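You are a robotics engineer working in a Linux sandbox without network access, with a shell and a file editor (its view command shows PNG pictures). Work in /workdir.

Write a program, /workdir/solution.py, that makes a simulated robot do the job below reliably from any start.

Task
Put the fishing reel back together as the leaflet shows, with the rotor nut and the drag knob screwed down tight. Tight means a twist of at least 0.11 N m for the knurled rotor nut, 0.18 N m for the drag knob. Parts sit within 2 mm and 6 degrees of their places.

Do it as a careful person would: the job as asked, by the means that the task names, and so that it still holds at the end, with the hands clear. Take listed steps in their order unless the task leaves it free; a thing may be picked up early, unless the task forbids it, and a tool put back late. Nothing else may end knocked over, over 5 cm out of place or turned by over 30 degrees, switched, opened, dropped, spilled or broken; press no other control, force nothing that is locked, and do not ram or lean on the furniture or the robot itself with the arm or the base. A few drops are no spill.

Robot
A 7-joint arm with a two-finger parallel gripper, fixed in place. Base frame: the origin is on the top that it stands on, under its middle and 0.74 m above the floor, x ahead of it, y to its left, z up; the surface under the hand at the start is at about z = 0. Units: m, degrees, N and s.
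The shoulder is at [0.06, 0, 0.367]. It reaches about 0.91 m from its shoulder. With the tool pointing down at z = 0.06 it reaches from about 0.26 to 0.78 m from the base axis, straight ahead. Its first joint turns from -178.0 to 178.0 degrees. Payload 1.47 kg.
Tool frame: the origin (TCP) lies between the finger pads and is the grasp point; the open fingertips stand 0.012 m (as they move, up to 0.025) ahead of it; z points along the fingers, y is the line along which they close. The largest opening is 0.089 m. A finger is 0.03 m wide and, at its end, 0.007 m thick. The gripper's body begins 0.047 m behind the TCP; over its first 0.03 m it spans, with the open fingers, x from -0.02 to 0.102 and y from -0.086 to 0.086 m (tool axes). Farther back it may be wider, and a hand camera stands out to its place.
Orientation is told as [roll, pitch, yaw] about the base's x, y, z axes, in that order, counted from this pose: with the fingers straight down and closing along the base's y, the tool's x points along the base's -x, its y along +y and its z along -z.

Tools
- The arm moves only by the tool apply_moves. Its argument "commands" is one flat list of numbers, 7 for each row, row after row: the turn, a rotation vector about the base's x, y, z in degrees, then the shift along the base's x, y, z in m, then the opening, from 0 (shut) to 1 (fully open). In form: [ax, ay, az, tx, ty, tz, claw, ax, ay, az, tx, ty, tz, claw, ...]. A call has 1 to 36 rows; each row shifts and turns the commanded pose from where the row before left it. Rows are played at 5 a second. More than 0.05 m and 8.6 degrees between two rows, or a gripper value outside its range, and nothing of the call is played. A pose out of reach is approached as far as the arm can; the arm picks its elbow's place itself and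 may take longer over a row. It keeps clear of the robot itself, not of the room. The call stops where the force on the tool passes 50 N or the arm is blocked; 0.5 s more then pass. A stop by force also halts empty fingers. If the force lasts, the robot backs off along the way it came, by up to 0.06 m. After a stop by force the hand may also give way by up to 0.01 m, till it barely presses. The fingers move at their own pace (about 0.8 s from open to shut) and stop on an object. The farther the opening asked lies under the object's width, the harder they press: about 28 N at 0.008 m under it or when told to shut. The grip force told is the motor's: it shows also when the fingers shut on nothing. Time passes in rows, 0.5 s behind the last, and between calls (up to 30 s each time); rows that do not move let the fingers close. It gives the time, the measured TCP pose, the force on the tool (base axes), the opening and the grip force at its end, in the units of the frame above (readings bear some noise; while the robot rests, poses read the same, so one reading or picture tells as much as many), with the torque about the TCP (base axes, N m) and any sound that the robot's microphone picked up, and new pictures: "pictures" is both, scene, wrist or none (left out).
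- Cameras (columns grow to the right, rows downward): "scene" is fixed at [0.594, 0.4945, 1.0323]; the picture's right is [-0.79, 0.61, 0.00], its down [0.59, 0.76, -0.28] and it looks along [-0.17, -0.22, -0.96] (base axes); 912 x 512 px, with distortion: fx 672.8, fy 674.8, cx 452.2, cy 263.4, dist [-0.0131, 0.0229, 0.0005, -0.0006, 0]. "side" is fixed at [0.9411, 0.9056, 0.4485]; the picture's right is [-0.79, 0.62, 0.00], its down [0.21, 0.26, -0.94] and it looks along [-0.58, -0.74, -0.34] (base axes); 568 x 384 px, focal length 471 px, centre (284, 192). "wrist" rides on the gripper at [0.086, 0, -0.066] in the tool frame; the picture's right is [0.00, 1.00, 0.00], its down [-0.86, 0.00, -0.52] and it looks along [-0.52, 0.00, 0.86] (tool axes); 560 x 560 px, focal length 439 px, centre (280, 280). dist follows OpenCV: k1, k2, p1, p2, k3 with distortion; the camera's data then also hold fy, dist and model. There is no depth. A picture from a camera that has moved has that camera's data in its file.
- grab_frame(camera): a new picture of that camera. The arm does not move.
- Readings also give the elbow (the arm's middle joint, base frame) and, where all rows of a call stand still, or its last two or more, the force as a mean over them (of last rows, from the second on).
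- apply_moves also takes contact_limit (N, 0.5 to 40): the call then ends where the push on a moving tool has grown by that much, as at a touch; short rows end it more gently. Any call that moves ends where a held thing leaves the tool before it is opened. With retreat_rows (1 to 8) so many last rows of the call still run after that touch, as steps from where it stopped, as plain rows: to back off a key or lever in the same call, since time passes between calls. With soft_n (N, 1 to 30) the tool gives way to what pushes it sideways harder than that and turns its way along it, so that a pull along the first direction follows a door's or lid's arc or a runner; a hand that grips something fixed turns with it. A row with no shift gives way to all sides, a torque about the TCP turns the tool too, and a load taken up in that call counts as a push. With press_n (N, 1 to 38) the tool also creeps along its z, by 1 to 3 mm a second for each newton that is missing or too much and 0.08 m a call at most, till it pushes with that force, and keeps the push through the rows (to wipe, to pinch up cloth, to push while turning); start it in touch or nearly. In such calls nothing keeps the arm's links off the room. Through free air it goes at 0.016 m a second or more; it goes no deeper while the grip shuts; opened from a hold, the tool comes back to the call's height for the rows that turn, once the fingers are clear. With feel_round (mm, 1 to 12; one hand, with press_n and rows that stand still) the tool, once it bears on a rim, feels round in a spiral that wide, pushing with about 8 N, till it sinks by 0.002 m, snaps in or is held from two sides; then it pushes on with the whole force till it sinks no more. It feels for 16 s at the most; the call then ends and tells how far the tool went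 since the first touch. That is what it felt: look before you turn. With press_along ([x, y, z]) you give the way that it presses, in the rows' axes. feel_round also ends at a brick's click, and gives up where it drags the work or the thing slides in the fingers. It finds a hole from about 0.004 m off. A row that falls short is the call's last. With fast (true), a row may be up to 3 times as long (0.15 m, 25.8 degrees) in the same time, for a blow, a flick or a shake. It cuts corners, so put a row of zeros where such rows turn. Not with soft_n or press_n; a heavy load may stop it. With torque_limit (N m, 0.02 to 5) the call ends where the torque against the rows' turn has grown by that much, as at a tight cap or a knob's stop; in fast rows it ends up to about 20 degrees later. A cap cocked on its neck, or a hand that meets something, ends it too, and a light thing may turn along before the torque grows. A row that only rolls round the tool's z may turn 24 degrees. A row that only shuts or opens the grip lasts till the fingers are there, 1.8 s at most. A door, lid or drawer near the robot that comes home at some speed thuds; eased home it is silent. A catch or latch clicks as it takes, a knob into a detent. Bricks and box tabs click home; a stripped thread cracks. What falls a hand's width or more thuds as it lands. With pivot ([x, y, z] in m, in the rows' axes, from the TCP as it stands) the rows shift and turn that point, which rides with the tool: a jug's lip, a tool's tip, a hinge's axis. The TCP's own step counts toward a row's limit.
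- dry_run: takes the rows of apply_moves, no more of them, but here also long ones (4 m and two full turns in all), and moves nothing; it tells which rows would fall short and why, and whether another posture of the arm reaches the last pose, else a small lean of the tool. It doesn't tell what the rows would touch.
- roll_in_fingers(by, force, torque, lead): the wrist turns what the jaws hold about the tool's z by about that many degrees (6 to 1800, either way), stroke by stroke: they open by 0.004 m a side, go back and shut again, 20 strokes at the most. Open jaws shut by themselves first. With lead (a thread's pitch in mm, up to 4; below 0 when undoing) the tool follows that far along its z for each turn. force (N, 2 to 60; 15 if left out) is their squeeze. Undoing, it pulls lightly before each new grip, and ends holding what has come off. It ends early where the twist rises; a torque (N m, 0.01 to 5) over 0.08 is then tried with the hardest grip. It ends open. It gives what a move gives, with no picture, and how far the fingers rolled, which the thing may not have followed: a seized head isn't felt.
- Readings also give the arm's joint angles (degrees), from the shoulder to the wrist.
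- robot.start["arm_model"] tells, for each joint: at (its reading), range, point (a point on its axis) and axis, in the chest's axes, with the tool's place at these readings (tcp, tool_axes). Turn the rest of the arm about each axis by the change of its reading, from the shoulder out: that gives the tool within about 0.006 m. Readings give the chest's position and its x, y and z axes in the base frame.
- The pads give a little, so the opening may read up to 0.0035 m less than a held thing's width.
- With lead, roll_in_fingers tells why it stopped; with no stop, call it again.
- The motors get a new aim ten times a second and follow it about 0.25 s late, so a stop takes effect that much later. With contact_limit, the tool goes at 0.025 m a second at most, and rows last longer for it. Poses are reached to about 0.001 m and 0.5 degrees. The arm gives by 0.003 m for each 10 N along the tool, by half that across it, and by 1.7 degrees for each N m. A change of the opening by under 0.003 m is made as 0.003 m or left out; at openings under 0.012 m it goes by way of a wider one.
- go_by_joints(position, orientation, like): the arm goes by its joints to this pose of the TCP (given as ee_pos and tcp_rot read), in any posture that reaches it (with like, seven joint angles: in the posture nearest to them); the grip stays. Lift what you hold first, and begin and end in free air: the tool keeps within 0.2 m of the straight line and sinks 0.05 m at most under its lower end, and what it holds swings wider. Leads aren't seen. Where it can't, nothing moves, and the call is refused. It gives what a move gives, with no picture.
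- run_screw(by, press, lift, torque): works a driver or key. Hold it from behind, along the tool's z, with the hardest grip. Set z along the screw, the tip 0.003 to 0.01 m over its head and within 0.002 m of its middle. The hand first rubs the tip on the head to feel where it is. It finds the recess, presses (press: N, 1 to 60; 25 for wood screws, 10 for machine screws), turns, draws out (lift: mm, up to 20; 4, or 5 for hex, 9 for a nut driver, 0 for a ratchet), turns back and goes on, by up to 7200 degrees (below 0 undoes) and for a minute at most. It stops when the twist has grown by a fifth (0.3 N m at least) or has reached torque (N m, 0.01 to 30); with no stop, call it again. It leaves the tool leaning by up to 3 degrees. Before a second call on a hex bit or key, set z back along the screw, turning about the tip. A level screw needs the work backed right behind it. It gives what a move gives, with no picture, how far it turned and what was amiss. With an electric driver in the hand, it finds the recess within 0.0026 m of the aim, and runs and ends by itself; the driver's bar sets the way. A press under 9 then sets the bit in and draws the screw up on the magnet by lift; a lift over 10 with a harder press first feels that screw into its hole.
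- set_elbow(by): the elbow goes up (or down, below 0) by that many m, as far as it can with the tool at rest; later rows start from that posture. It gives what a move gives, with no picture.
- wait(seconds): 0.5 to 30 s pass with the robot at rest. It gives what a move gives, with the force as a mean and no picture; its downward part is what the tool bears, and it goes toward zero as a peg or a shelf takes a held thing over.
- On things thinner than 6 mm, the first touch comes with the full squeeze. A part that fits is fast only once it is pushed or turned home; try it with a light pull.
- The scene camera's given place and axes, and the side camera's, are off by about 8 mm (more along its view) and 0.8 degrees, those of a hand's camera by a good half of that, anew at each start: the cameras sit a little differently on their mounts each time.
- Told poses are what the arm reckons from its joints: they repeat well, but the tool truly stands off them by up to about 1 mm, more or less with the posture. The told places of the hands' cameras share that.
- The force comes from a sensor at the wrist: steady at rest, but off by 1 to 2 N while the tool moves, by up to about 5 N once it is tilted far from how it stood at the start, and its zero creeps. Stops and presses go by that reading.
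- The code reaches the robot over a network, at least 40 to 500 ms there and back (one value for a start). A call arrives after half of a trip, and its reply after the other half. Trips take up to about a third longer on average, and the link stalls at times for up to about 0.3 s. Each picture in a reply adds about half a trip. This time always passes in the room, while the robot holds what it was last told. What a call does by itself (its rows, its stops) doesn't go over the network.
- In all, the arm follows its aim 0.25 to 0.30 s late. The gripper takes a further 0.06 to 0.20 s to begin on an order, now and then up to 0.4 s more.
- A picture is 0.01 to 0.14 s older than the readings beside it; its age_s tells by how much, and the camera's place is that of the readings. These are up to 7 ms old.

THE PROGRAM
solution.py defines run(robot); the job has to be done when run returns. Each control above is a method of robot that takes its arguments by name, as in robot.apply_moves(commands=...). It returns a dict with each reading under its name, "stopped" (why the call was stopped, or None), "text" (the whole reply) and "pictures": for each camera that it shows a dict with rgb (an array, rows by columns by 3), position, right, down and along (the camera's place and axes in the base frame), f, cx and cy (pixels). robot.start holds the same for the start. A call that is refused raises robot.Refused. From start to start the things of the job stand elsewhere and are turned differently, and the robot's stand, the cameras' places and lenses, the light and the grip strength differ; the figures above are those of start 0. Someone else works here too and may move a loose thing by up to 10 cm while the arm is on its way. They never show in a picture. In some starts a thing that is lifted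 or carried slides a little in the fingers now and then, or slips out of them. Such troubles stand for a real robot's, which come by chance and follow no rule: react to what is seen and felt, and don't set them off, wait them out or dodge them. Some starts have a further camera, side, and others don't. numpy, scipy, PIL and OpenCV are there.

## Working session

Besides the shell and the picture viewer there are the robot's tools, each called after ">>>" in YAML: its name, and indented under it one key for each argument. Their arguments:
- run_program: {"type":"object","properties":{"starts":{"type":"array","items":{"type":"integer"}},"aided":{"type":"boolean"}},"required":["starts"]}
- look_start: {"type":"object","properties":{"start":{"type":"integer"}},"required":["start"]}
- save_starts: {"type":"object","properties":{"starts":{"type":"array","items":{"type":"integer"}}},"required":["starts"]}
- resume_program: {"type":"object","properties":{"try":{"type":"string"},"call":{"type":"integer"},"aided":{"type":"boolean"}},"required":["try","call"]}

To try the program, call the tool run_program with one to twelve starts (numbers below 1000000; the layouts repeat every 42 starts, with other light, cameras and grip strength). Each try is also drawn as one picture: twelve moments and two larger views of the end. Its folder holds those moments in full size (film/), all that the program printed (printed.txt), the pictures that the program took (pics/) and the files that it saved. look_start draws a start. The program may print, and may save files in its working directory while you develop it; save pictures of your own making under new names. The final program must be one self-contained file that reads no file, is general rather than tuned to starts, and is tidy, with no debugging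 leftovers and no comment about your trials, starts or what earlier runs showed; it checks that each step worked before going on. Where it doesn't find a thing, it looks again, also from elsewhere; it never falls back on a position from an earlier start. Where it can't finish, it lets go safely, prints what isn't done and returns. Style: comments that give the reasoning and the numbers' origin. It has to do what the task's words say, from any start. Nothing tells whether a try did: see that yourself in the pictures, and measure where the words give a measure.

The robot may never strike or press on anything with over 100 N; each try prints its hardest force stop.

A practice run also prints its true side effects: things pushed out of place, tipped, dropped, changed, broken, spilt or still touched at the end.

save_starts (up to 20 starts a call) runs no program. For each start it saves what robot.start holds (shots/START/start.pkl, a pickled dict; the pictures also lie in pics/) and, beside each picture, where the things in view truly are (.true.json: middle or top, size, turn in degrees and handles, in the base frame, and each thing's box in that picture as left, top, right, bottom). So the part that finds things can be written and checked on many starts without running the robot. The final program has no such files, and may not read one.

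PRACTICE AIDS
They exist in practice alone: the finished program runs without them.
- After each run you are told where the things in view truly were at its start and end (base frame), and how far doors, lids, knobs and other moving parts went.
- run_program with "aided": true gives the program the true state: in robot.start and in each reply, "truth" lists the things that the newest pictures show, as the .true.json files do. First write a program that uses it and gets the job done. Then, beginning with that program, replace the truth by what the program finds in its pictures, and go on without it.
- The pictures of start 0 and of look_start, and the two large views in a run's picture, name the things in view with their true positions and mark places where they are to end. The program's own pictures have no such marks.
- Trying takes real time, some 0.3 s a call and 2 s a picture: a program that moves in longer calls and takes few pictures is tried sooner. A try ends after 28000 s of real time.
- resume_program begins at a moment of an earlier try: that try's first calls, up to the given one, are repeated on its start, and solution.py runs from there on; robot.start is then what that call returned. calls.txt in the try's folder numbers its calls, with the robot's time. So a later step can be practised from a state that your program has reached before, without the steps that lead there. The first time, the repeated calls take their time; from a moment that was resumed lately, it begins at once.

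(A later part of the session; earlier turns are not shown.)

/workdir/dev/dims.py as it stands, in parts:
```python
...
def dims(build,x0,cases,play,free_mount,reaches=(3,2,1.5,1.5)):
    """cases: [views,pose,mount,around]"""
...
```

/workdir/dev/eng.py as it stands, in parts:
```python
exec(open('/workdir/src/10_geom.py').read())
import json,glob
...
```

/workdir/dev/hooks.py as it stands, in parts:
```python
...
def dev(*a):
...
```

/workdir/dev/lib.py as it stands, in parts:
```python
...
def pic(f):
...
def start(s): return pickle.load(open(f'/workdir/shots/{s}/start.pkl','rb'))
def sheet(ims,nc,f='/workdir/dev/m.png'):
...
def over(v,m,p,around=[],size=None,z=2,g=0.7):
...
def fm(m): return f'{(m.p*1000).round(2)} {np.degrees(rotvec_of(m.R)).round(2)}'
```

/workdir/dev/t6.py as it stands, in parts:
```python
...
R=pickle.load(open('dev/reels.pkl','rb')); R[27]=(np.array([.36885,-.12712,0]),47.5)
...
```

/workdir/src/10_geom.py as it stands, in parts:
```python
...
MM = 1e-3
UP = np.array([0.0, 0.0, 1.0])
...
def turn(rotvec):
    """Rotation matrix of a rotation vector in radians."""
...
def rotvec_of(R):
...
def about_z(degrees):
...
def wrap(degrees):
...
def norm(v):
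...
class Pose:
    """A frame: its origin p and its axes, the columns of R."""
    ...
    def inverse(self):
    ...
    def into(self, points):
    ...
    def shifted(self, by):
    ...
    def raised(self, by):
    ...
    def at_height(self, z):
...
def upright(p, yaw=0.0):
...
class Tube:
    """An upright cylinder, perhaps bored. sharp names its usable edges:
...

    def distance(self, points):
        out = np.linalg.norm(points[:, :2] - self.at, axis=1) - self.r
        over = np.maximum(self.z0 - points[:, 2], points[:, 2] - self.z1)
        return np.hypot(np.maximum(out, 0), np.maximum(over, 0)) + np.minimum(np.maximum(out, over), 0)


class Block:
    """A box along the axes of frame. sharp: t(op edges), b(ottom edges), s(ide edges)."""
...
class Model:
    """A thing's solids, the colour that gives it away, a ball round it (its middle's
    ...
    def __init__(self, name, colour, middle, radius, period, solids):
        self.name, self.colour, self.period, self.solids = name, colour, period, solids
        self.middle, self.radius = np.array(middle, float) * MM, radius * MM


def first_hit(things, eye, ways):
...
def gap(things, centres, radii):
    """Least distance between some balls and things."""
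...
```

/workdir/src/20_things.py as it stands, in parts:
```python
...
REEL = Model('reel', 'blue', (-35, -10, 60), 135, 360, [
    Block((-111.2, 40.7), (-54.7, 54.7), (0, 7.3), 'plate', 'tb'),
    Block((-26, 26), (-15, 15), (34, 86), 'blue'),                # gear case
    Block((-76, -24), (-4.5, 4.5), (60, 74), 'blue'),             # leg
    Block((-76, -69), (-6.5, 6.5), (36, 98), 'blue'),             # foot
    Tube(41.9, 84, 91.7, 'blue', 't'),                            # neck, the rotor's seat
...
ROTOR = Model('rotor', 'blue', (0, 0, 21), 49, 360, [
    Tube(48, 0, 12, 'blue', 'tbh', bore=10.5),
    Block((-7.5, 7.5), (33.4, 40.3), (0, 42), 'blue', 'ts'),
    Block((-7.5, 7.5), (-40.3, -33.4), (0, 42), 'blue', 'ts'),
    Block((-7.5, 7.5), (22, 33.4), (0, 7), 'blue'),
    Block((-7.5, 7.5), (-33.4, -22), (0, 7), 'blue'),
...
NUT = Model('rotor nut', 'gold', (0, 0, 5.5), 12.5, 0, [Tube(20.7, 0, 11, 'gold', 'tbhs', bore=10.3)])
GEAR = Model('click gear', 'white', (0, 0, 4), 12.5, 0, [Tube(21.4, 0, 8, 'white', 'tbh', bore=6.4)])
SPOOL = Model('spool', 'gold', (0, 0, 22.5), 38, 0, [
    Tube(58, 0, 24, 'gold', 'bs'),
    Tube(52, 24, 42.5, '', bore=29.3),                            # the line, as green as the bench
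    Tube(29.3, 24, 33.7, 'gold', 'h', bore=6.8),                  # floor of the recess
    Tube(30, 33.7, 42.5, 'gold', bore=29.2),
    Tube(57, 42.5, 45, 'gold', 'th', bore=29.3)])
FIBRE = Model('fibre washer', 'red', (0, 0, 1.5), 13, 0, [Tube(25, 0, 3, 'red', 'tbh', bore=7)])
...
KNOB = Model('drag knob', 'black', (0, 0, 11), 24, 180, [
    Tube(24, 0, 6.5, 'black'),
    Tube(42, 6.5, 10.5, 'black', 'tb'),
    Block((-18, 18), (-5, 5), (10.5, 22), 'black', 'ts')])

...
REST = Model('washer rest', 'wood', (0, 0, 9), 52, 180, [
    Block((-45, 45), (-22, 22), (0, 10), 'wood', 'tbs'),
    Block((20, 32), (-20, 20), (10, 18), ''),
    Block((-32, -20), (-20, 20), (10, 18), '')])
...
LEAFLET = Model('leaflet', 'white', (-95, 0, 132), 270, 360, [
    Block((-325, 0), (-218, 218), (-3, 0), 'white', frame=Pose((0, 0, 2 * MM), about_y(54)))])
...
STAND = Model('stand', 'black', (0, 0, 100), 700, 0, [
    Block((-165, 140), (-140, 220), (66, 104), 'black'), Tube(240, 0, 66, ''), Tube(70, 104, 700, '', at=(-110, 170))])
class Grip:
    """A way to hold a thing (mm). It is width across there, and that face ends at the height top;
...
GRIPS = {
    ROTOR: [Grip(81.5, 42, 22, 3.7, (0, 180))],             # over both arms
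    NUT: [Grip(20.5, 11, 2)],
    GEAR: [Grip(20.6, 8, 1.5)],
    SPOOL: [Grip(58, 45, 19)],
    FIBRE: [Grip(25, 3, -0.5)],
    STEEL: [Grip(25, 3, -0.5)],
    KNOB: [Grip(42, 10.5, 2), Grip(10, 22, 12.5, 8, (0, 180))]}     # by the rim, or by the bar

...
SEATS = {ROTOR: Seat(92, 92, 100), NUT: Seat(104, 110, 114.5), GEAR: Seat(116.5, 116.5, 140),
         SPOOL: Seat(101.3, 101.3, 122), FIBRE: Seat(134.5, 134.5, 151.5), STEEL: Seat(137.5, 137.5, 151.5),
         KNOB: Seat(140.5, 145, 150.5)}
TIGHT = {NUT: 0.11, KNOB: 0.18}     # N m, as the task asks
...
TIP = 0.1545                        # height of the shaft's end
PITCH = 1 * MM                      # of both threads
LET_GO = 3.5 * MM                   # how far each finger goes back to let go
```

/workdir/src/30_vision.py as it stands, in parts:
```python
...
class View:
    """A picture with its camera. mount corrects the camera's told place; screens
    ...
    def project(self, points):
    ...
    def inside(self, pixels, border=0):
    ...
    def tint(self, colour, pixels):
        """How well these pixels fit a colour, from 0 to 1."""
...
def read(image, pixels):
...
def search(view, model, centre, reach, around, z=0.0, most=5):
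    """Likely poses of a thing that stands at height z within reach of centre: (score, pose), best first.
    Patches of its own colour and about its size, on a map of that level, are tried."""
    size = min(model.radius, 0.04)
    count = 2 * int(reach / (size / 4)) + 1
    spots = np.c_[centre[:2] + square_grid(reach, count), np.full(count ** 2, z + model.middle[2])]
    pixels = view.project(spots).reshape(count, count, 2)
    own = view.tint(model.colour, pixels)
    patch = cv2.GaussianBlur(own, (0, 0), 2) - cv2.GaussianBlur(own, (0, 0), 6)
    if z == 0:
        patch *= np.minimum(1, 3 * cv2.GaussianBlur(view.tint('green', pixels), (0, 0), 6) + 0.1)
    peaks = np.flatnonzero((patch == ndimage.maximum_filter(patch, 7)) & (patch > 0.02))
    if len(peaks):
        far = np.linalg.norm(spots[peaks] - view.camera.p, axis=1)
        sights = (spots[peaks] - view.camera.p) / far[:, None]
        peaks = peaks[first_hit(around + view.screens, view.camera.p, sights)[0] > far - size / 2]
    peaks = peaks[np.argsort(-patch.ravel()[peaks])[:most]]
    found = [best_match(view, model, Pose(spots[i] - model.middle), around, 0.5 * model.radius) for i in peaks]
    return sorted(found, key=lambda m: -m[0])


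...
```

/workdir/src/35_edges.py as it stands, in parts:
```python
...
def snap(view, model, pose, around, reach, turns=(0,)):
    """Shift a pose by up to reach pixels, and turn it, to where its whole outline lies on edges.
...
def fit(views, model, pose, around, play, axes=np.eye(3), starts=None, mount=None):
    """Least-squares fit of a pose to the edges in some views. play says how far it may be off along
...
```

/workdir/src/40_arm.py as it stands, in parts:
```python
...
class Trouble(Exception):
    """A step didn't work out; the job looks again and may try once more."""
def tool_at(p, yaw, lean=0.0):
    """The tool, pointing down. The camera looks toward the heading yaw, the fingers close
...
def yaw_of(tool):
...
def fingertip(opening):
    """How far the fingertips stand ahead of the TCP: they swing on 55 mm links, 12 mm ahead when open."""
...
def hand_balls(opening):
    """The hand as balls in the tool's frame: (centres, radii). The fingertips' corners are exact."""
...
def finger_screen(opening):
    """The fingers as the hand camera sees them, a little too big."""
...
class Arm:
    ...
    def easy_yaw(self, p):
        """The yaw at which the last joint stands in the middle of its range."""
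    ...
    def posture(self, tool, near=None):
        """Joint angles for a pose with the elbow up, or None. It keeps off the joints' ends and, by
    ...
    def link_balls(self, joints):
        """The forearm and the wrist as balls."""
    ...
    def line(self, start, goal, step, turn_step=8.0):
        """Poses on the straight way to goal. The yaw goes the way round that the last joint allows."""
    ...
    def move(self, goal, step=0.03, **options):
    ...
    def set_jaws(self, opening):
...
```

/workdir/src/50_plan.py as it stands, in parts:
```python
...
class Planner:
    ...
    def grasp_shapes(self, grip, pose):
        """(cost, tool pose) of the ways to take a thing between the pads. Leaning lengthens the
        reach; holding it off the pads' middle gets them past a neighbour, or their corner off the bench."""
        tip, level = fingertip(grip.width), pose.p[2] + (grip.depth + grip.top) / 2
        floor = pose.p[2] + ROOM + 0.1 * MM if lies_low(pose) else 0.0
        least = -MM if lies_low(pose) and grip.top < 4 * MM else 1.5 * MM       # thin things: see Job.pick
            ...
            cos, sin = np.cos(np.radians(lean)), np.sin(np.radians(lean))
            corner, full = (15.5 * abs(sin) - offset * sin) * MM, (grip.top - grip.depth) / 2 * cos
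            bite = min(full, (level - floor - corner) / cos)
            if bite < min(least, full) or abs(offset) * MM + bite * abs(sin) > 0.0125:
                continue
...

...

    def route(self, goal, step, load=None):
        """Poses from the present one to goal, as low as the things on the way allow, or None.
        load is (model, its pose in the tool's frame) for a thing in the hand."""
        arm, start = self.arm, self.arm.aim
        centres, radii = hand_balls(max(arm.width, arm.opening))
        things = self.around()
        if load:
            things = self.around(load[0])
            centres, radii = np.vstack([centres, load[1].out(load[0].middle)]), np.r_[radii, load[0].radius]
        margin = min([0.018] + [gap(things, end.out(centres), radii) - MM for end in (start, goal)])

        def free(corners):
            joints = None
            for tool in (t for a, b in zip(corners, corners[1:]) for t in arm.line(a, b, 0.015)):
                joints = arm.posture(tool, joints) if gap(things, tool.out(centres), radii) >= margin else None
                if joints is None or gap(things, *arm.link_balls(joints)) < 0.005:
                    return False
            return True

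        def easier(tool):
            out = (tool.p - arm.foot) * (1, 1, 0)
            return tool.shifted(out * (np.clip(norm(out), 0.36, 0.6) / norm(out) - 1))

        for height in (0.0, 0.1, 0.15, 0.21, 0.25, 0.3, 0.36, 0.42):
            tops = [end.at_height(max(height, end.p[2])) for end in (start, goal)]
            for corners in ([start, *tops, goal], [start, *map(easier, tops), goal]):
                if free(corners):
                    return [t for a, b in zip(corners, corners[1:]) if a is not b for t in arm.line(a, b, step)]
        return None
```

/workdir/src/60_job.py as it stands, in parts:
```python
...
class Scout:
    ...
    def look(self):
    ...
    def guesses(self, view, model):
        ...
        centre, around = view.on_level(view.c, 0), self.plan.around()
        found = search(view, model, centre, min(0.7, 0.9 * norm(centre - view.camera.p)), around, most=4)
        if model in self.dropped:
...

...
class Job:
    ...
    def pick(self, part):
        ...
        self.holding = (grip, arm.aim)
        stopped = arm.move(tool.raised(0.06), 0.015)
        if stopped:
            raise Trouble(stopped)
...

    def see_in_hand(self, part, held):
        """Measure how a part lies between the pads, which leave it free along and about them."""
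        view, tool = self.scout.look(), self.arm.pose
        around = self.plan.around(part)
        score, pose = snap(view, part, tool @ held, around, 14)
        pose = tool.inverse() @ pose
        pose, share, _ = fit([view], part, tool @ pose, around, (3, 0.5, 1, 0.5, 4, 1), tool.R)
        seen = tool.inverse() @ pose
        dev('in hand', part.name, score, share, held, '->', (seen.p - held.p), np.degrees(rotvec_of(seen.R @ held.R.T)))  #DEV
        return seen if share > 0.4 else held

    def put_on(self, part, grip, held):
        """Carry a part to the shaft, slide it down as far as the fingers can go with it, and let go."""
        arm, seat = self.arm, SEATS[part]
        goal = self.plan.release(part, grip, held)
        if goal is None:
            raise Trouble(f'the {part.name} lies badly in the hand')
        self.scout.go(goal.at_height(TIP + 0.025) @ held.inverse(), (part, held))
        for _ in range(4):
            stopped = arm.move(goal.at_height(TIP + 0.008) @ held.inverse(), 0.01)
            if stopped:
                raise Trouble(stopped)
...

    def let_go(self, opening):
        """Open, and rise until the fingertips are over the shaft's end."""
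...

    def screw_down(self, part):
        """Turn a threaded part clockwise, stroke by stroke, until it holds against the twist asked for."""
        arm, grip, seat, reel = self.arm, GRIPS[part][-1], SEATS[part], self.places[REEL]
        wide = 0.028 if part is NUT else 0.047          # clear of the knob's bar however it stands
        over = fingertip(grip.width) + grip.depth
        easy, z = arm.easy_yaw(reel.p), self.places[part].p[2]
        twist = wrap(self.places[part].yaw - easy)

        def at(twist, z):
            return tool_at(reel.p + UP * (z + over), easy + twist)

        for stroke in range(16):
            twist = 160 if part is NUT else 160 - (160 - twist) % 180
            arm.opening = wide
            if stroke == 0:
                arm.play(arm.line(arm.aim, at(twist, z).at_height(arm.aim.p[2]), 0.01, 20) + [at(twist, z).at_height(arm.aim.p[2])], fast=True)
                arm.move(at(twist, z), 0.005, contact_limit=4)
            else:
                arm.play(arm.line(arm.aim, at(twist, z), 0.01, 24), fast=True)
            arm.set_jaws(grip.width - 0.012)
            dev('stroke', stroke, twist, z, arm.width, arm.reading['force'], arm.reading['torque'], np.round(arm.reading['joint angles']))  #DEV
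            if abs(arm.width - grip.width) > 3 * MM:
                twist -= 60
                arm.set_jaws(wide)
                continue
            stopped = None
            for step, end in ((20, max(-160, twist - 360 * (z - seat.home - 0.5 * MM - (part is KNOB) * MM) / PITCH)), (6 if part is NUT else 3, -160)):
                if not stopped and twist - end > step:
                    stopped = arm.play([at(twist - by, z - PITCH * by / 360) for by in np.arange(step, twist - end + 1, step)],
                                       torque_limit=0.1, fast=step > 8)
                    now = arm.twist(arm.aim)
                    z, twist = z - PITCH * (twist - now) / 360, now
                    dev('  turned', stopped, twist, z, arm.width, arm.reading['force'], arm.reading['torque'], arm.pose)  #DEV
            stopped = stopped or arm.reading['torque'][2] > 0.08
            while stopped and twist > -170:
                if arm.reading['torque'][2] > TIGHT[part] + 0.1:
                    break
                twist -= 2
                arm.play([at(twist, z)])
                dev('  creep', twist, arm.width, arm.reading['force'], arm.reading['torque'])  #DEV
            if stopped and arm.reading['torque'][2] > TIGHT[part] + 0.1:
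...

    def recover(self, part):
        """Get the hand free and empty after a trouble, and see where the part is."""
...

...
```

View /workdir/dev/m.png

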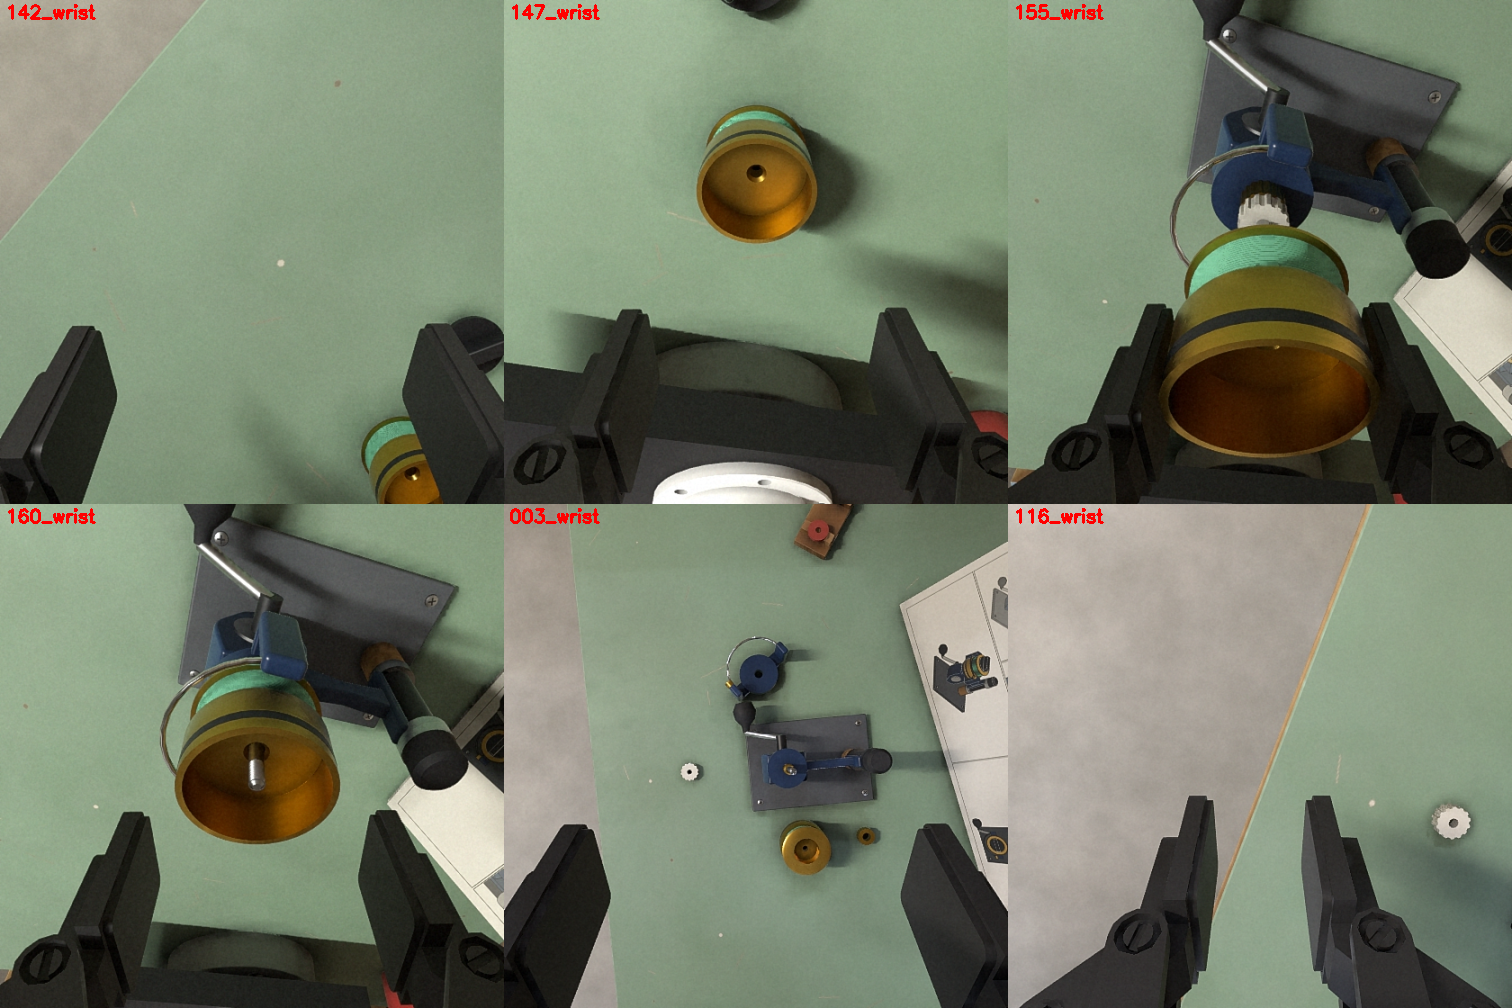

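```bash
cd /workdir; cat >> dev/lib.py <<'EOF'
MODELS={m.name:m for m in (STAND,REEL,LEAFLET,REST,*SEATS)}
def runviews(d):
    d=d if d.startswith('/') else '/workdir/runs/'+d
    V=pickle.load(open(d+'/views.pkl','rb')); fs=sorted(glob.glob(d+'/pics/*_wrist.json')); out=[]
    pos=np.array([json.load(open(f))['position'] for f in fs]); k=1
    for x in V:
        c=[i for i in range(k,len(fs)) if norm(pos[i]-x['told'][0])<3e-4]
        k=c[0]+1; out.append(dict(x,file=fs[c[0]][:-5]+'.png'))
    return out
def load(x):
    v=View(pic(x['file']),Pose(*x['mount']),[(finger_screen(x['width']),Pose(*x['tool']))]); v.tool=Pose(*x['tool']); v.width=x['width']
    v.places={MODELS[k]:Pose(*p) for k,p in x['places'].items()}; v.truth=x.get('truth'); v.t=x['t']; return v
def events(d,key):
    """(view index, line) of log lines holding key"""
    out=[]; i=-1
    for l in open(f'/workdir/runs/{d}/log.txt'):
        w=l.split()
        if len(w)>2 and w[1]=='LOOK': i=int(w[2])
        if key in l: out.append((i,l.rstrip()))
    return out
EOF
cat > /tmp/a.py <<'EOF'
exec(open('/workdir/dev/lib.py').read())
import re
ims=[]
for d in ('018_start5','018_start3'):
    V=runviews(d)
    for i,l in events(d,' in hand '):
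        m=[m for m in SEATS if m.name in l.split('in hand ')[1][:14] and (m is not ROTOR or 'nut' not in l)][0]
        if m in(FIBRE,NUT) or (d=='018_start3' and m not in(ROTOR,GEAR)): continue
        v=load(V[i]); x=[float(t) for t in re.search(r'<(\S+) (\S+) (\S+) y(\S+)',l).groups()]
        p=upright(v.tool.out(np.array(x[:3])*MM),yaw_of(v.tool)-x[3]+180*0)
        if m is ROTOR: p=upright(p.p,v.places[REEL].yaw)
        ims.append(cv2.resize(over(v,m,p,size=190 if m in(ROTOR,SPOOL) else 110,z=2,g=0.5),(440,440)))
sheet(ims,4)
print(start(0)['arm_model']['range'])
EOF
python3 /tmp/a.py; python3 -c "import mujoco" 2>&1 | tail -1
```

```text
[[-175.0, 175.0], [-116.0, 118.0], [-175.0, 175.0], [-3.0, 181.0], [-175.0, 175.0], [-95.0, 178.0], [-175.0, 175.0]]
```

View /workdir/dev/m.png

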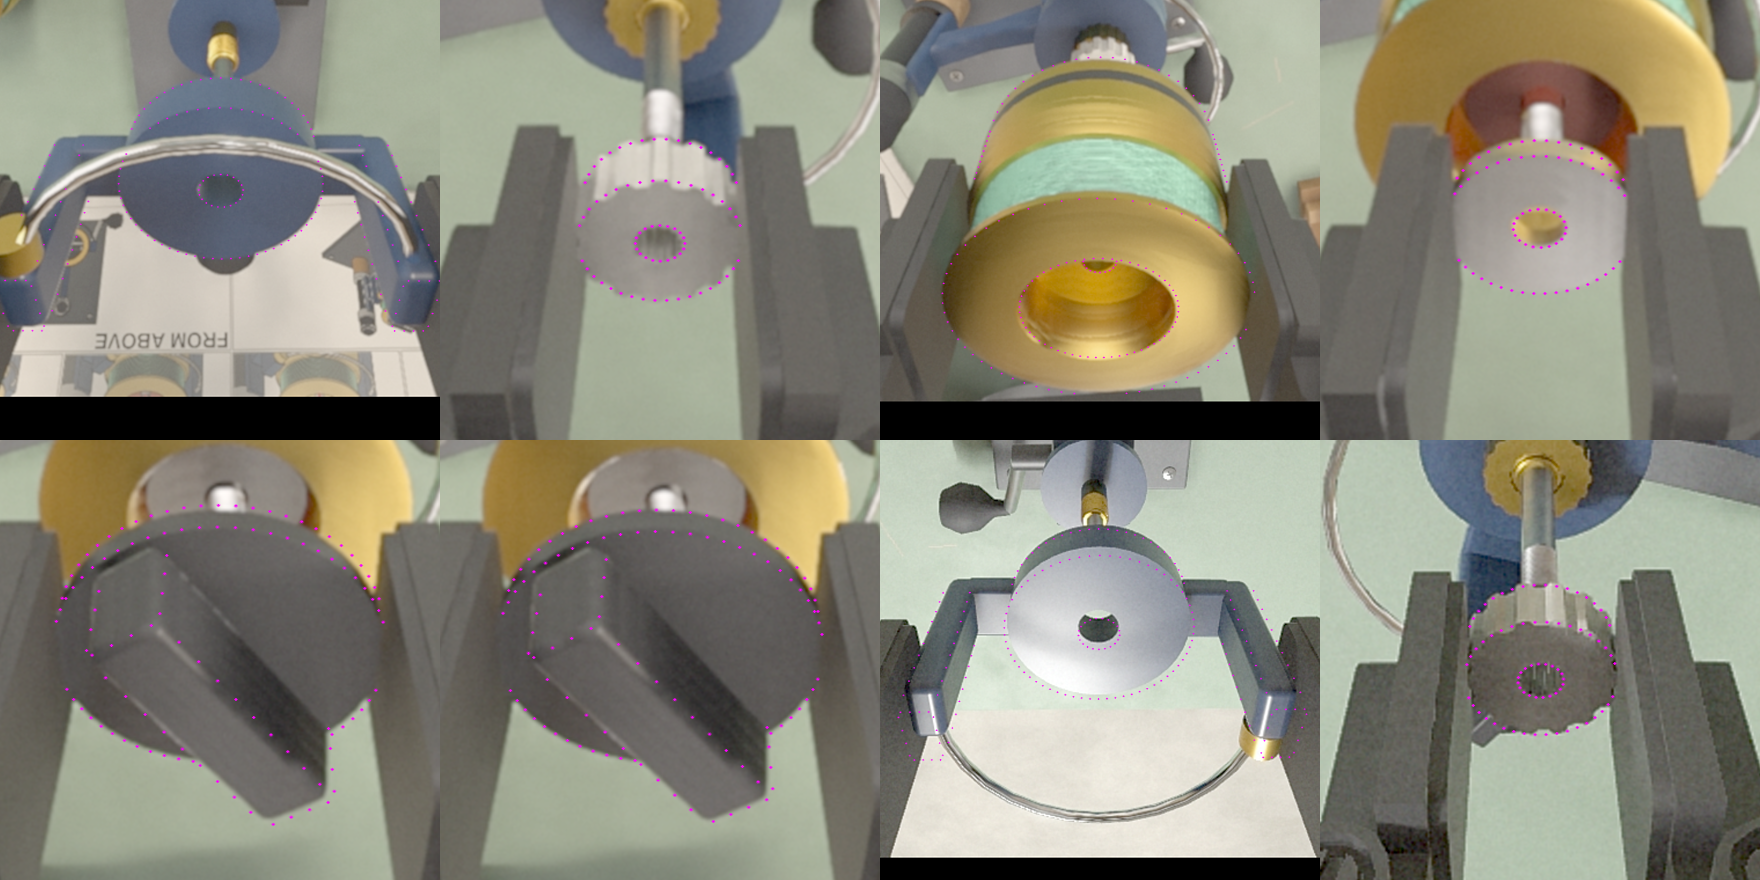

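```bash
cd /workdir; cat dev/dims.py | head -50; cat > /tmp/a.py <<'EOF'
exec(open('/workdir/dev/lib.py').read())
ims=[]
for d in ('018_start5','018_start3','018_start1','018_start2'):
    V=runviews(d)
    for i,l in events(d,'notice drag knob')+events(d,'on shaft drag'):
        v=load(V[i]); import re
        x=re.findall(r'<(\S+) (\S+) (\S+) y([-\d.]+)',l)
        if not x: continue
        x=[float(t) for t in x[-1]]; p=upright(np.array(x[:3])*MM,x[3]); dd=norm(p.p-v.camera.p)
        if dd>0.26 or not v.inside(v.project(p.p),30): continue
        ims.append(cv2.resize(over(v,KNOB,p,size=int(14/dd),z=4,g=0.45),(400,400)))
print(len(ims)); sheet(ims[:12],4)
EOF
python3 /tmp/a.py
```

```text
exec(open('/workdir/dev/lib.py').read())
from scipy.sparse import lil_matrix
def alledges(v,m,p):
    P,W=map(np.vstack,zip(*(s.edges(p.into(v.camera.p)) for s in m.solids))); return p.out(P)
def dims(build,x0,cases,play,free_mount,reaches=(3,2,1.5,1.5)):
    """cases: [views,pose,mount,around]"""
    names=list(x0); nd=len(names); x=np.r_[[x0[k] for k in names],np.zeros(12*len(cases))]; xi=x.copy()
    sg=np.r_[[2.]*nd,np.tile(np.r_[play,np.array([5,5,5,.6,.6,.6])*free_mount]+1e-4,len(cases))]
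    def state(x,i):
        y=x[nd+12*i:nd+12*i+12]; V,p,mo,ar=cases[i]
        p=Pose(p.p+y[:3]*MM,turn(np.radians(y[3:6]))@p.R); mo=mo@Pose(y[6:9]*MM,turn(np.radians(y[9:])))
        for v in V: v.camera=v.told@mo
        return p,mo
    for reach in reaches:
        m=build(**dict(zip(names,x))); obs=[]
        for i,(V,_,_,ar) in enumerate(cases):
            p,_=state(x,i); o=[]
            for v in V:
                own,found,n,w=edge_pairs(v,m,p,ar,reach); A=p.into(alledges(v,m,p))
                if len(own): o.append((v,np.linalg.norm(own[:,None]-A[None],axis=2).argmin(1),found,n,w))
            obs.append(o)
        def res(x):
            m=build(**dict(zip(names,x))); r=[]
            for i,o in enumerate(obs):
                p,_=state(x,i)
                r+=[((v.project(alledges(v,m,p)[k])-f)*n).sum(1)*w for v,k,f,n,w in o]
            return np.concatenate(r+[(x-xi)/sg*0.3])
        ns=[sum(len(k[1]) for k in o) for o in obs]; S=lil_matrix((sum(ns)+len(x),len(x)),dtype=int); S[:sum(ns),:nd]=1; a=0
        for i,n in enumerate(ns): S[a:a+n,nd+12*i:nd+12*i+12]=1; a+=n
        for j in range(len(x)): S[a+j,j]=1
        from scipy.optimize._numdiff import approx_derivative,group_columns
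        G=group_columns(S)
        for it in range(3):
            r=res(x); J=approx_derivative(res,x,method='2-point',abs_step=1e-4,sparsity=(S,G)).toarray()
            w=1/(1+(r/(reach/4))**2); w[a:]=1; x=x-np.linalg.solve(J.T*w@J,J.T@(w*r))
    print({k:round(float(v),2) for k,v in zip(names,x)},'med',np.median(np.abs(r[:a][r[:a]!=0])).round(3))
    return build(**dict(zip(names,x))),[state(x,i) for i in range(len(cases))]
if __name__=='__main__':
    C=pickle.load(open('dev/cal14.pkl','rb')); cases=[]
    for d,(p,R,mp,mR) in C.items():
        cases.append([[wview(f) for f in sorted(glob.glob(d+'/pics/*wrist.png'))[1:]],Pose(p,R),Pose(mp,mR),[]])
    def build(x0,x1,y,zb,zt,nd,nz,sd,hd,tz,td,sx,cd,cz):
        S=list(REEL.solids); S[0]=Block((x0,x1),(-y,y),(zb,zt),'plate','tb'); S[4]=Tube(nd,84,nz,'blue','t'); S[5]=Tube(sd,92.2,116,'gold','s'); S[6]=Tube(hd,116,153,'','s')
        S[8]=Tube(22,30,108,'black',at=(sx,0)); S+=[Tube(cd,108,cz,'black','s',at=(sx,0)),Tube(td,153,tz,'','t')]
        return Model('reel','blue',(-35,-10,60),135,360,S)
    m,st=dims(build,dict(x0=-111.3,x1=40.8,y=54.7,zb=0,zt=7.6,nd=42,nz=92.2,sd=9.6,hd=6,tz=155,td=4,sx=-87.5,cd=25,cz=122),cases,(5,5,.5,0,0,2),1)
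    for (p,mo),c,d in zip(st,cases,C): print(d[9:],((p.p-c[1].p)*1000).round(2),fm(mo))
    ims=[]
    for i in (0,3,6):
        for v in cases[i][0][4:]:
8
```

View /workdir/dev/m.png

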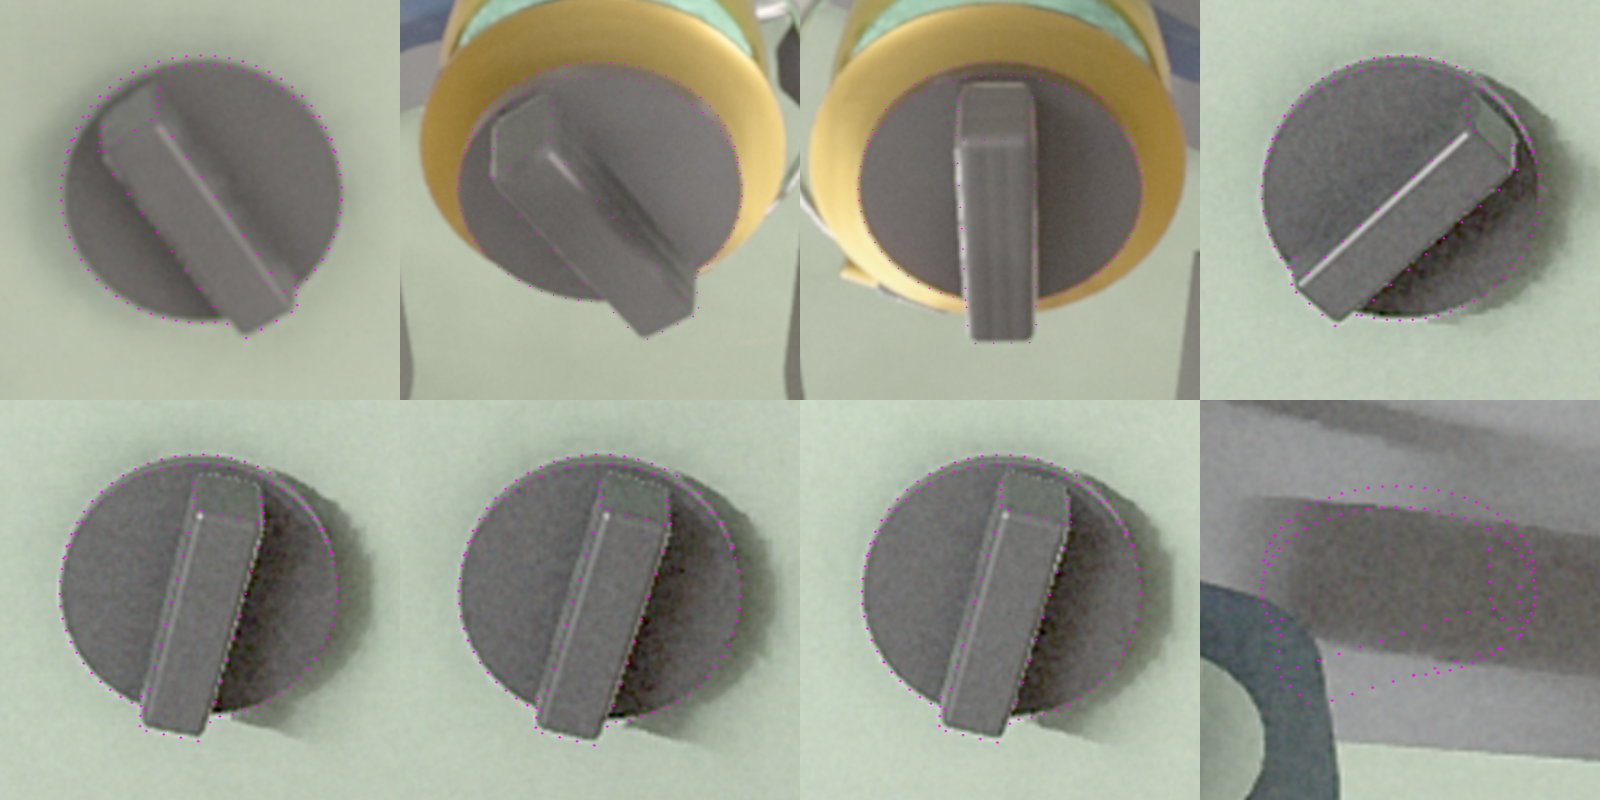

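```bash
cd /workdir; cat > /tmp/a.py <<'EOF'
exec(open('/workdir/dev/dims.py').read().split("if __name__")[0])
import re
cases=[]
for d in ('018_start5','018_start3'):
    V=runviews(d)
    for i,l in events(d,'notice drag knob')+events(d,'on shaft drag'):
        v=load(V[i]); x=re.findall(r'<(\S+) (\S+) (\S+) y([-\d.]+)',l)
        if not x: continue
        x=[float(t) for t in x[-1]]; p=upright(np.array(x[:3])*MM,x[3]); dd=norm(p.p-v.camera.p)
        if dd>0.26 or not v.inside(v.project(p.p),30) or 0.001<p.p[2]<0.1: continue
        if p.p[2]>0.1: p=p.at_height(0.1448 if p.p[2]>0.142 else 0.1405)
        cases.append([[v],p,Pose(*V[i]['mount']),[]])
def build(d,z0,z1,l,w,h):
    return Model('drag knob', 'black', (0, 0, 11), 24, 180, [Tube(24, 0, z0, 'black'),Tube(d, z0, z1, 'black', 'tb'),Block((-l, l), (-w, w), (z1, h), 'black', 'ts')])
m,st=dims(build,dict(d=41.6,z0=7,z1=10.5,l=17.7,w=4.8,h=21.7),cases,(3,3,.3,0,0,3),0)
for (p,_),c in zip(st,cases): print(((p.p-c[1].p)*1000).round(2))
# slid rotor
d='018_start3'; V=runviews(d); i,l=events(d,'in hand rotor 0')[0]; v=load(V[i]); p=upright(v.tool.out((0,0,.0373)),yaw_of(v.tool))
for dz in (3,5,7):
    q=fit([v],ROTOR,snap(v,ROTOR,p.raised(-dz*MM),[],8)[1],[],(5,1,5,1,5,1),v.tool.R); print(q[1],fm(v.tool.inverse()@q[0]@(v.tool.inverse()@p).inverse()), (v.tool.into(q[0].p)*1000).round(2))
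EOF
python3 /tmp/a.py
```

```text
{'d': 41.66, 'z0': 6.97, 'z1': 10.49, 'l': 17.52, 'w': 4.79, 'h': 22.01} med 0.128
[-0.03 -0.55 -0.64]
[0.19 0.69 0.2 ]
[ 0.46 -0.73 -0.12]
[0.15 0.21 0.11]
[0.23 0.02 0.13]
[0.26 0.06 0.26]
[0.23 0.05 0.06]
0.7810945273631841 [ 0.24 -0.12  4.18] [-0.19 -3.36  0.83] [-1.95 -0.01 41.42]
0.7910447761194029 [ 0.26 -0.27  4.37] [-0.47 -3.63  0.76] [-2.11  0.02 41.59]
0.805 [ 0.28 -0.28  4.52] [-0.45 -3.89  0.42] [-2.25  0.01 41.74]
```

```bash
cd /workdir && python3 - <<'EOF'
s=open('src/10_geom.py').read()
s=s.replace('''    def distance(self, points):
        out = np.linalg.norm(points[:, :2] - self.at''','''    def corners(self):
        a = np.radians(np.arange(0, 360, 15))
        return np.array([(*xy, z) for xy in self.at + self.r * np.c_[np.cos(a), np.sin(a)] for z in (self.z0, self.z1)])

    def distance(self, points):
        out = np.linalg.norm(points[:, :2] - self.at''')
s=s.replace('''    def distance(self, points):
        points = self.frame.into(points)''','''    def corners(self):
        return self.frame.out(list(itertools.product(*zip(self.low, self.high))))

    def distance(self, points):
        points = self.frame.into(points)''')
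s=s.replace('''    def distance(self, points):
        part = np.clip((points - self.a)''','''    def corners(self):
        return np.array([end + way * self.r for end in (self.a, self.a + self.span) for way in (*np.eye(3), *-np.eye(3))])

    def distance(self, points):
        part = np.clip((points - self.a)''')
s=s.replace('''        self.middle, self.radius = np.array(middle, float) * MM, radius * MM
''','''        self.middle, self.radius = np.array(middle, float) * MM, radius * MM
        self.corners = np.vstack([solid.corners() for solid in solids])
''')
open('src/10_geom.py','w').write(s)

s=open('src/20_things.py').read()
s=s.replace('''    Tube(24, 0, 6.5, 'black'),
    Tube(42, 6.5, 10.5, 'black', 'tb'),
    Block((-18, 18), (-5, 5), (10.5, 22), 'black', 'ts')])''','''    Tube(24, 0, 7, 'black'),
    Tube(41.7, 7, 10.5, 'black', 'tb'),
    Block((-17.5, 17.5), (-4.8, 4.8), (10.5, 22), 'black', 'ts')])''')
s=s.replace("Grip(42, 10.5, 2)","Grip(41.3, 10.5, 2)").replace("GEAR: [Grip(20.6,","GEAR: [Grip(21,")
s=s.replace("PITCH = 1 * MM                      # of both threads","PITCH = {NUT: 1 * MM, KNOB: 0.8 * MM}")
open('src/20_things.py','w').write(s)

s=open('src/30_vision.py').read()
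s=s.replace("""        patch *= np.minimum(1, 3 * cv2.GaussianBlur(view.tint('green', pixels), (0, 0), 6) + 0.1)
""","""        # A thing on the bench has green on most sides, unlike a patch of the floor or the leaflet.
        green, away = cv2.GaussianBlur(view.tint('green', pixels), (0, 0), 1.5), 7 * model.radius / size
        sides = [ndimage.shift(green, away * about_z(by)[0, :2], order=0, cval=0.3) for by in range(0, 360, 45)]
        patch *= np.minimum(1, 2 * np.sort(sides, axis=0)[2:4].mean(0) + 0.05)
""")
open('src/30_vision.py','w').write(s)

s=open('src/50_plan.py').read()
s=s.replace("(15.5 * abs(sin) - offset * sin)","(15.5 * abs(sin) + offset * sin)")
a=s.index('    def route(')
s=s[:a]+'''    def route(self, goal, step, load=None):
        """Poses from the present one to goal over the things on the way, or None. load is (model, its
        pose in the tool's frame) for a thing in the hand, which is kept low for as long as it can be."""
        arm, start = self.arm, self.arm.aim
        centres, radii = hand_balls(max(arm.width, arm.opening))
        things = self.around()
        if load:
            things, corners = self.around(load[0]), load[1].out(load[0].corners)
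            centres, radii = np.vstack([centres, corners]), np.r_[radii, np.zeros(len(corners))]
        margin = min([0.015] + [gap(things, end.out(centres), radii) - MM for end in (start, goal)])

        def lowest(tool, floor):
            z = 0.45
            while z > floor:
                spare = gap(things, tool.at_height(z).out(centres), radii) - margin
                if spare < MM:
                    return z
                z -= min(spare, 0.025)
            return floor

        def easier(tool):
            out = (tool.p - arm.foot) * (1, 1, 0)
            return tool.shifted(out * (np.clip(norm(out), 0.36, 0.6) / norm(out) - 1))

        for corners, floor in itertools.product(([start, goal], [start, easier(start), easier(goal), goal]), (0, 0.2, 0.3)):
            track = [start] + [t for a, b in zip(corners, corners[1:]) for t in arm.line(a, b, 0.6 * step, 7)]
            need = np.array([lowest(t, max(floor, min(start.p[2], goal.p[2]) if load else t.p[2])) for t in track])
            need[[0, -1]] = np.maximum(need[[0, -1]], (start.p[2], goal.p[2]))
            need = np.minimum(np.maximum.accumulate(need), np.maximum.accumulate(need[::-1])[::-1])     # no dips
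            apart = np.abs(np.subtract.outer(range(len(need)), range(len(need))))
            track = [t.at_height(z) for t, z in zip(track, (need - 0.8 * step * apart).max(1))]         # no steps
            path = arm.line(start, track[0], step) + track[1:] + arm.line(track[-1], goal, step)
            joints = None
            for tool in path:
                joints = arm.posture(tool, joints) if gap(things, tool.out(centres), radii) >= margin - MM else None
                if joints is None or gap(things, *arm.link_balls(joints)) < 0.005:
                    break
            else:
                return path
        return None
'''
open('src/50_plan.py','w').write(s)

s=open('src/60_job.py').read()
s=s.replace("around, most=4)","around, most=6)")
s=s.replace("""        stopped = arm.move(tool.raised(0.06), 0.015)
""","""        tallest = max(model.corners[:, 2].max() for model in self.scout.loose)
        stopped = arm.move(tool.raised(max(0.015, tallest + 0.008 - pose.p[2])), 0.01)
""")
a=s.index('    def see_in_hand('); b=s.index('    def put_on(')
s=s[:a]+'''    def see_in_hand(self, part, held):
        """Measure how a part lies between the pads. One picture tells little along its line of sight,
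        so that is settled by what is likely: the part lies as it was taken, or has slid down and tipped a little."""
        view, tool, around = self.scout.look(), self.arm.pose, self.plan.around(part)
        pose = tool @ held
        middle, tries = pose.out(part.middle), []
        for down, tip in itertools.product(np.arange(0, 13, 1.5), (0, -3, 3, -7, 7, -12, 12)):
            guess = Pose(middle - UP * down * MM, turn(tool.R[:, 1] * np.radians(tip))) @ pose.shifted(-middle)
            score, snapped = snap(view, part, guess, around, 4)
            tries.append((score - 0.04 * bool(down or tip) - 0.004 * abs(tip), bool(down or tip), guess, snapped))
        score, slid, guess, snapped = max(tries, key=lambda t: t[0])
        play = (0.3, 0.15, 1.5, 0, 1, 0) if slid else (0.25, 0.15, 0.15, 0, 0, 0)
        pose, share, _ = fit([view], part, guess, around, np.add(play, (0, 0, 0, 0, 0, bool(part.period))),
                             about_z(yaw_of(tool)), [snapped])
        seen = tool.inverse() @ pose
        dev('in hand', part.name, score, slid, share, held, '->', (seen.p - held.p) * 1000, np.degrees(rotvec_of(seen.R @ held.R.T)))  #DEV
        return seen if share > 0.4 else held

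'''+s[b:]
s=s.replace("goal.at_height(TIP + 0.025) @ held.inverse(), (part, held))","goal.at_height(TIP + 0.018) @ held.inverse(), (part, held))")
s=s.replace("""            stopped = arm.move(goal.at_height(TIP + 0.008) @ held.inverse(), 0.01)
""","""            stopped = arm.move(goal.at_height(TIP + 0.012) @ held.inverse(), 0.01)
""")
a=s.index('    def screw_down('); b=s.index('    def recover(')
s=s[:a]+'''    def screw_down(self, part):
        """Turn a threaded part clockwise, stroke by stroke, until it holds against the twist asked for."""
        arm, grip, seat, reel = self.arm, GRIPS[part][-1], SEATS[part], self.places[REEL]
        wide = 0.028 if part is NUT else 0.047          # clear of the knob's bar however it stands
        over, lead = fingertip(grip.width) + grip.depth, PITCH[part] / 360
        easy, z = arm.easy_yaw(reel.p), self.places[part].p[2]
        twist = wrap(self.places[part].yaw - easy)
        aim = 1.5 * TIGHT[part]

        def at(twist, z):
            return tool_at(reel.p + UP * (z + over), easy + twist)

        def turn_by(degrees, step, **options):
            nonlocal twist, z
            count = int(np.ceil(degrees / step))
            stopped = arm.play([at(twist - by, z - lead * by) for by in np.linspace(0, degrees, count + 1)[1:]], **options)
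            now = arm.twist(arm.aim)
            z, twist = z - lead * (twist - now), now
            dev('  turned', stopped, twist, z, arm.width, arm.reading['force'], arm.reading['torque'], arm.pose)  #DEV
            return stopped

        for stroke in range(20):
            twist = 160 if part is NUT else 160 - (160 - twist) % 180
            arm.opening = wide
            if stroke == 0:
                above = at(twist, z).at_height(arm.aim.p[2])
                arm.play(arm.line(arm.aim, above, 0.01, 20) + [above], fast=True)
                arm.move(at(twist, z), 0.005, contact_limit=4)
            else:
                arm.play(arm.line(arm.aim, at(twist, z), 0.01, 24), fast=True)
            zero = arm.reading['torque'][2]
            arm.set_jaws(grip.width - 0.012)
            dev('stroke', stroke, twist, z, arm.width, zero, arm.reading['force'], arm.reading['torque'], np.round(arm.reading['joint angles']))  #DEV
            if abs(arm.width - grip.width) > 3 * MM:
                twist -= 60
                arm.set_jaws(wide)
                continue
            free = min(twist + 160, (z - seat.home) / lead - 180)
            stopped = free > 20 and turn_by(free, 20, torque_limit=0.12, fast=True)
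            if not stopped and twist > -155:
                stopped = turn_by(twist + 160, 7, torque_limit=0.12)
            while (stopped or arm.reading['torque'][2] > 0.08) and twist > -165:
                twisting = arm.reading['torque'][2]
                if twisting > aim:
                    twisting = np.mean([arm.play([arm.aim]) or arm.reading['torque'][2] for _ in range(3)])
                    dev('held', part.name, twisting, z, twist)  #DEV
                    if twisting > aim:
                        self.places[part] = upright(reel.p + UP * z, easy + twist)
                        return self.let_go(wide)
                turn_by(3 if part is NUT else float(np.clip((aim - twisting) / 0.005, 5, 25)), 4)
            arm.set_jaws(wide)
        raise Trouble(f'the {part.name} does not come tight')

'''+s[b:]
open('src/60_job.py','w').write(s)
EOF
sh dev/mk.sh dev/hooks.py; (python3 dev/t6.py $(seq 0 20) > /tmp/a.txt &  python3 dev/t6.py $(seq 21 41) > /tmp/b.txt; wait); cat /tmp/a.txt /tmp/b.txt | grep -e '!!' -e 'l[234]'
```

```text
1351 solution.py
1: click!!(r=0.78) drag (r=0.21 G0 l-8 o-0 g78.3 z+1) 9.8s
2: rotor(r=0.58 G0 l0 o-11 g7.2 z+0) fibre(r=0.76 G0 l16 o-5 g4.3 z+17) steel(r=0.81 G0 l32 o-11 g4.0 z+13) drag (r=0.19 G0 l-8 o-5 g62.0 z+0) 19.9s
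4: rotor(r=0.51 G0 l0 o-5 g8.0 z+0) steel(r=0.75 G0 l24 o-8 g5.2 z+14) 15.6s
6: fibre(r=0.74 G0 l8 o0 g2.7 z+16) steel(r=0.79 G0 l32 o-11 g4.0 z+13) 15.4s
8: spool(r=0.20 G0 l-8 o0 g63.6 z+11) fibre(r=0.74 G0 l8 o-0 g5.9 z+16) steel(r=0.78 G0 l24 o-8 g5.2 z+14) 22.2s
15: steel(r=0.76 G0 l24 o-8 g5.2 z+14) 16.1s
16: spool(r=0.20 G0 l-8 o-0 g57.6 z+11) fibre(r=0.75 G0 l16 o-5 g4.0 z+17) steel(r=0.81 G0 l40 o-11 g4.2 z+13) 20.2s
26: rotor(r=0.24 G0 l-8 o-5 g5.0 z+0) fibre(r=0.74 G0 l8 o5 g5.5 z+17) steel(r=0.79 G0 l24 o-11 g4.0 z+13) 17.9s
28: fibre(r=0.74 G0 l8 o-0 g5.9 z+16) steel(r=0.78 G0 l24 o-8 g5.2 z+14) 15.0s
37: drag (r=0.80 G0 l32 o-11 g25.5 z+1) 13.8s
38: spool(r=0.21 G0 l-8 o-0 g24.5 z+11) fibre(r=0.77 G0 l24 o-8 g5.2 z+17) steel(r=0.82 G0 l32 o-8 g2.0 z+14) 26.9s
40: rotor(r=0.22 G0 l-8 o-0 g66.9 z+0) fibre(r=0.72 G0 l0 o5 g7.1 z+14) steel(r=0.77 G0 l24 o-8 g5.2 z+14) 16.5s
41: spool(r=0.80 G0 l24 o0 g267.7 z+13) steel(r=0.22 G0 l0 o-8 g6.7 z+11) 11.6s
```

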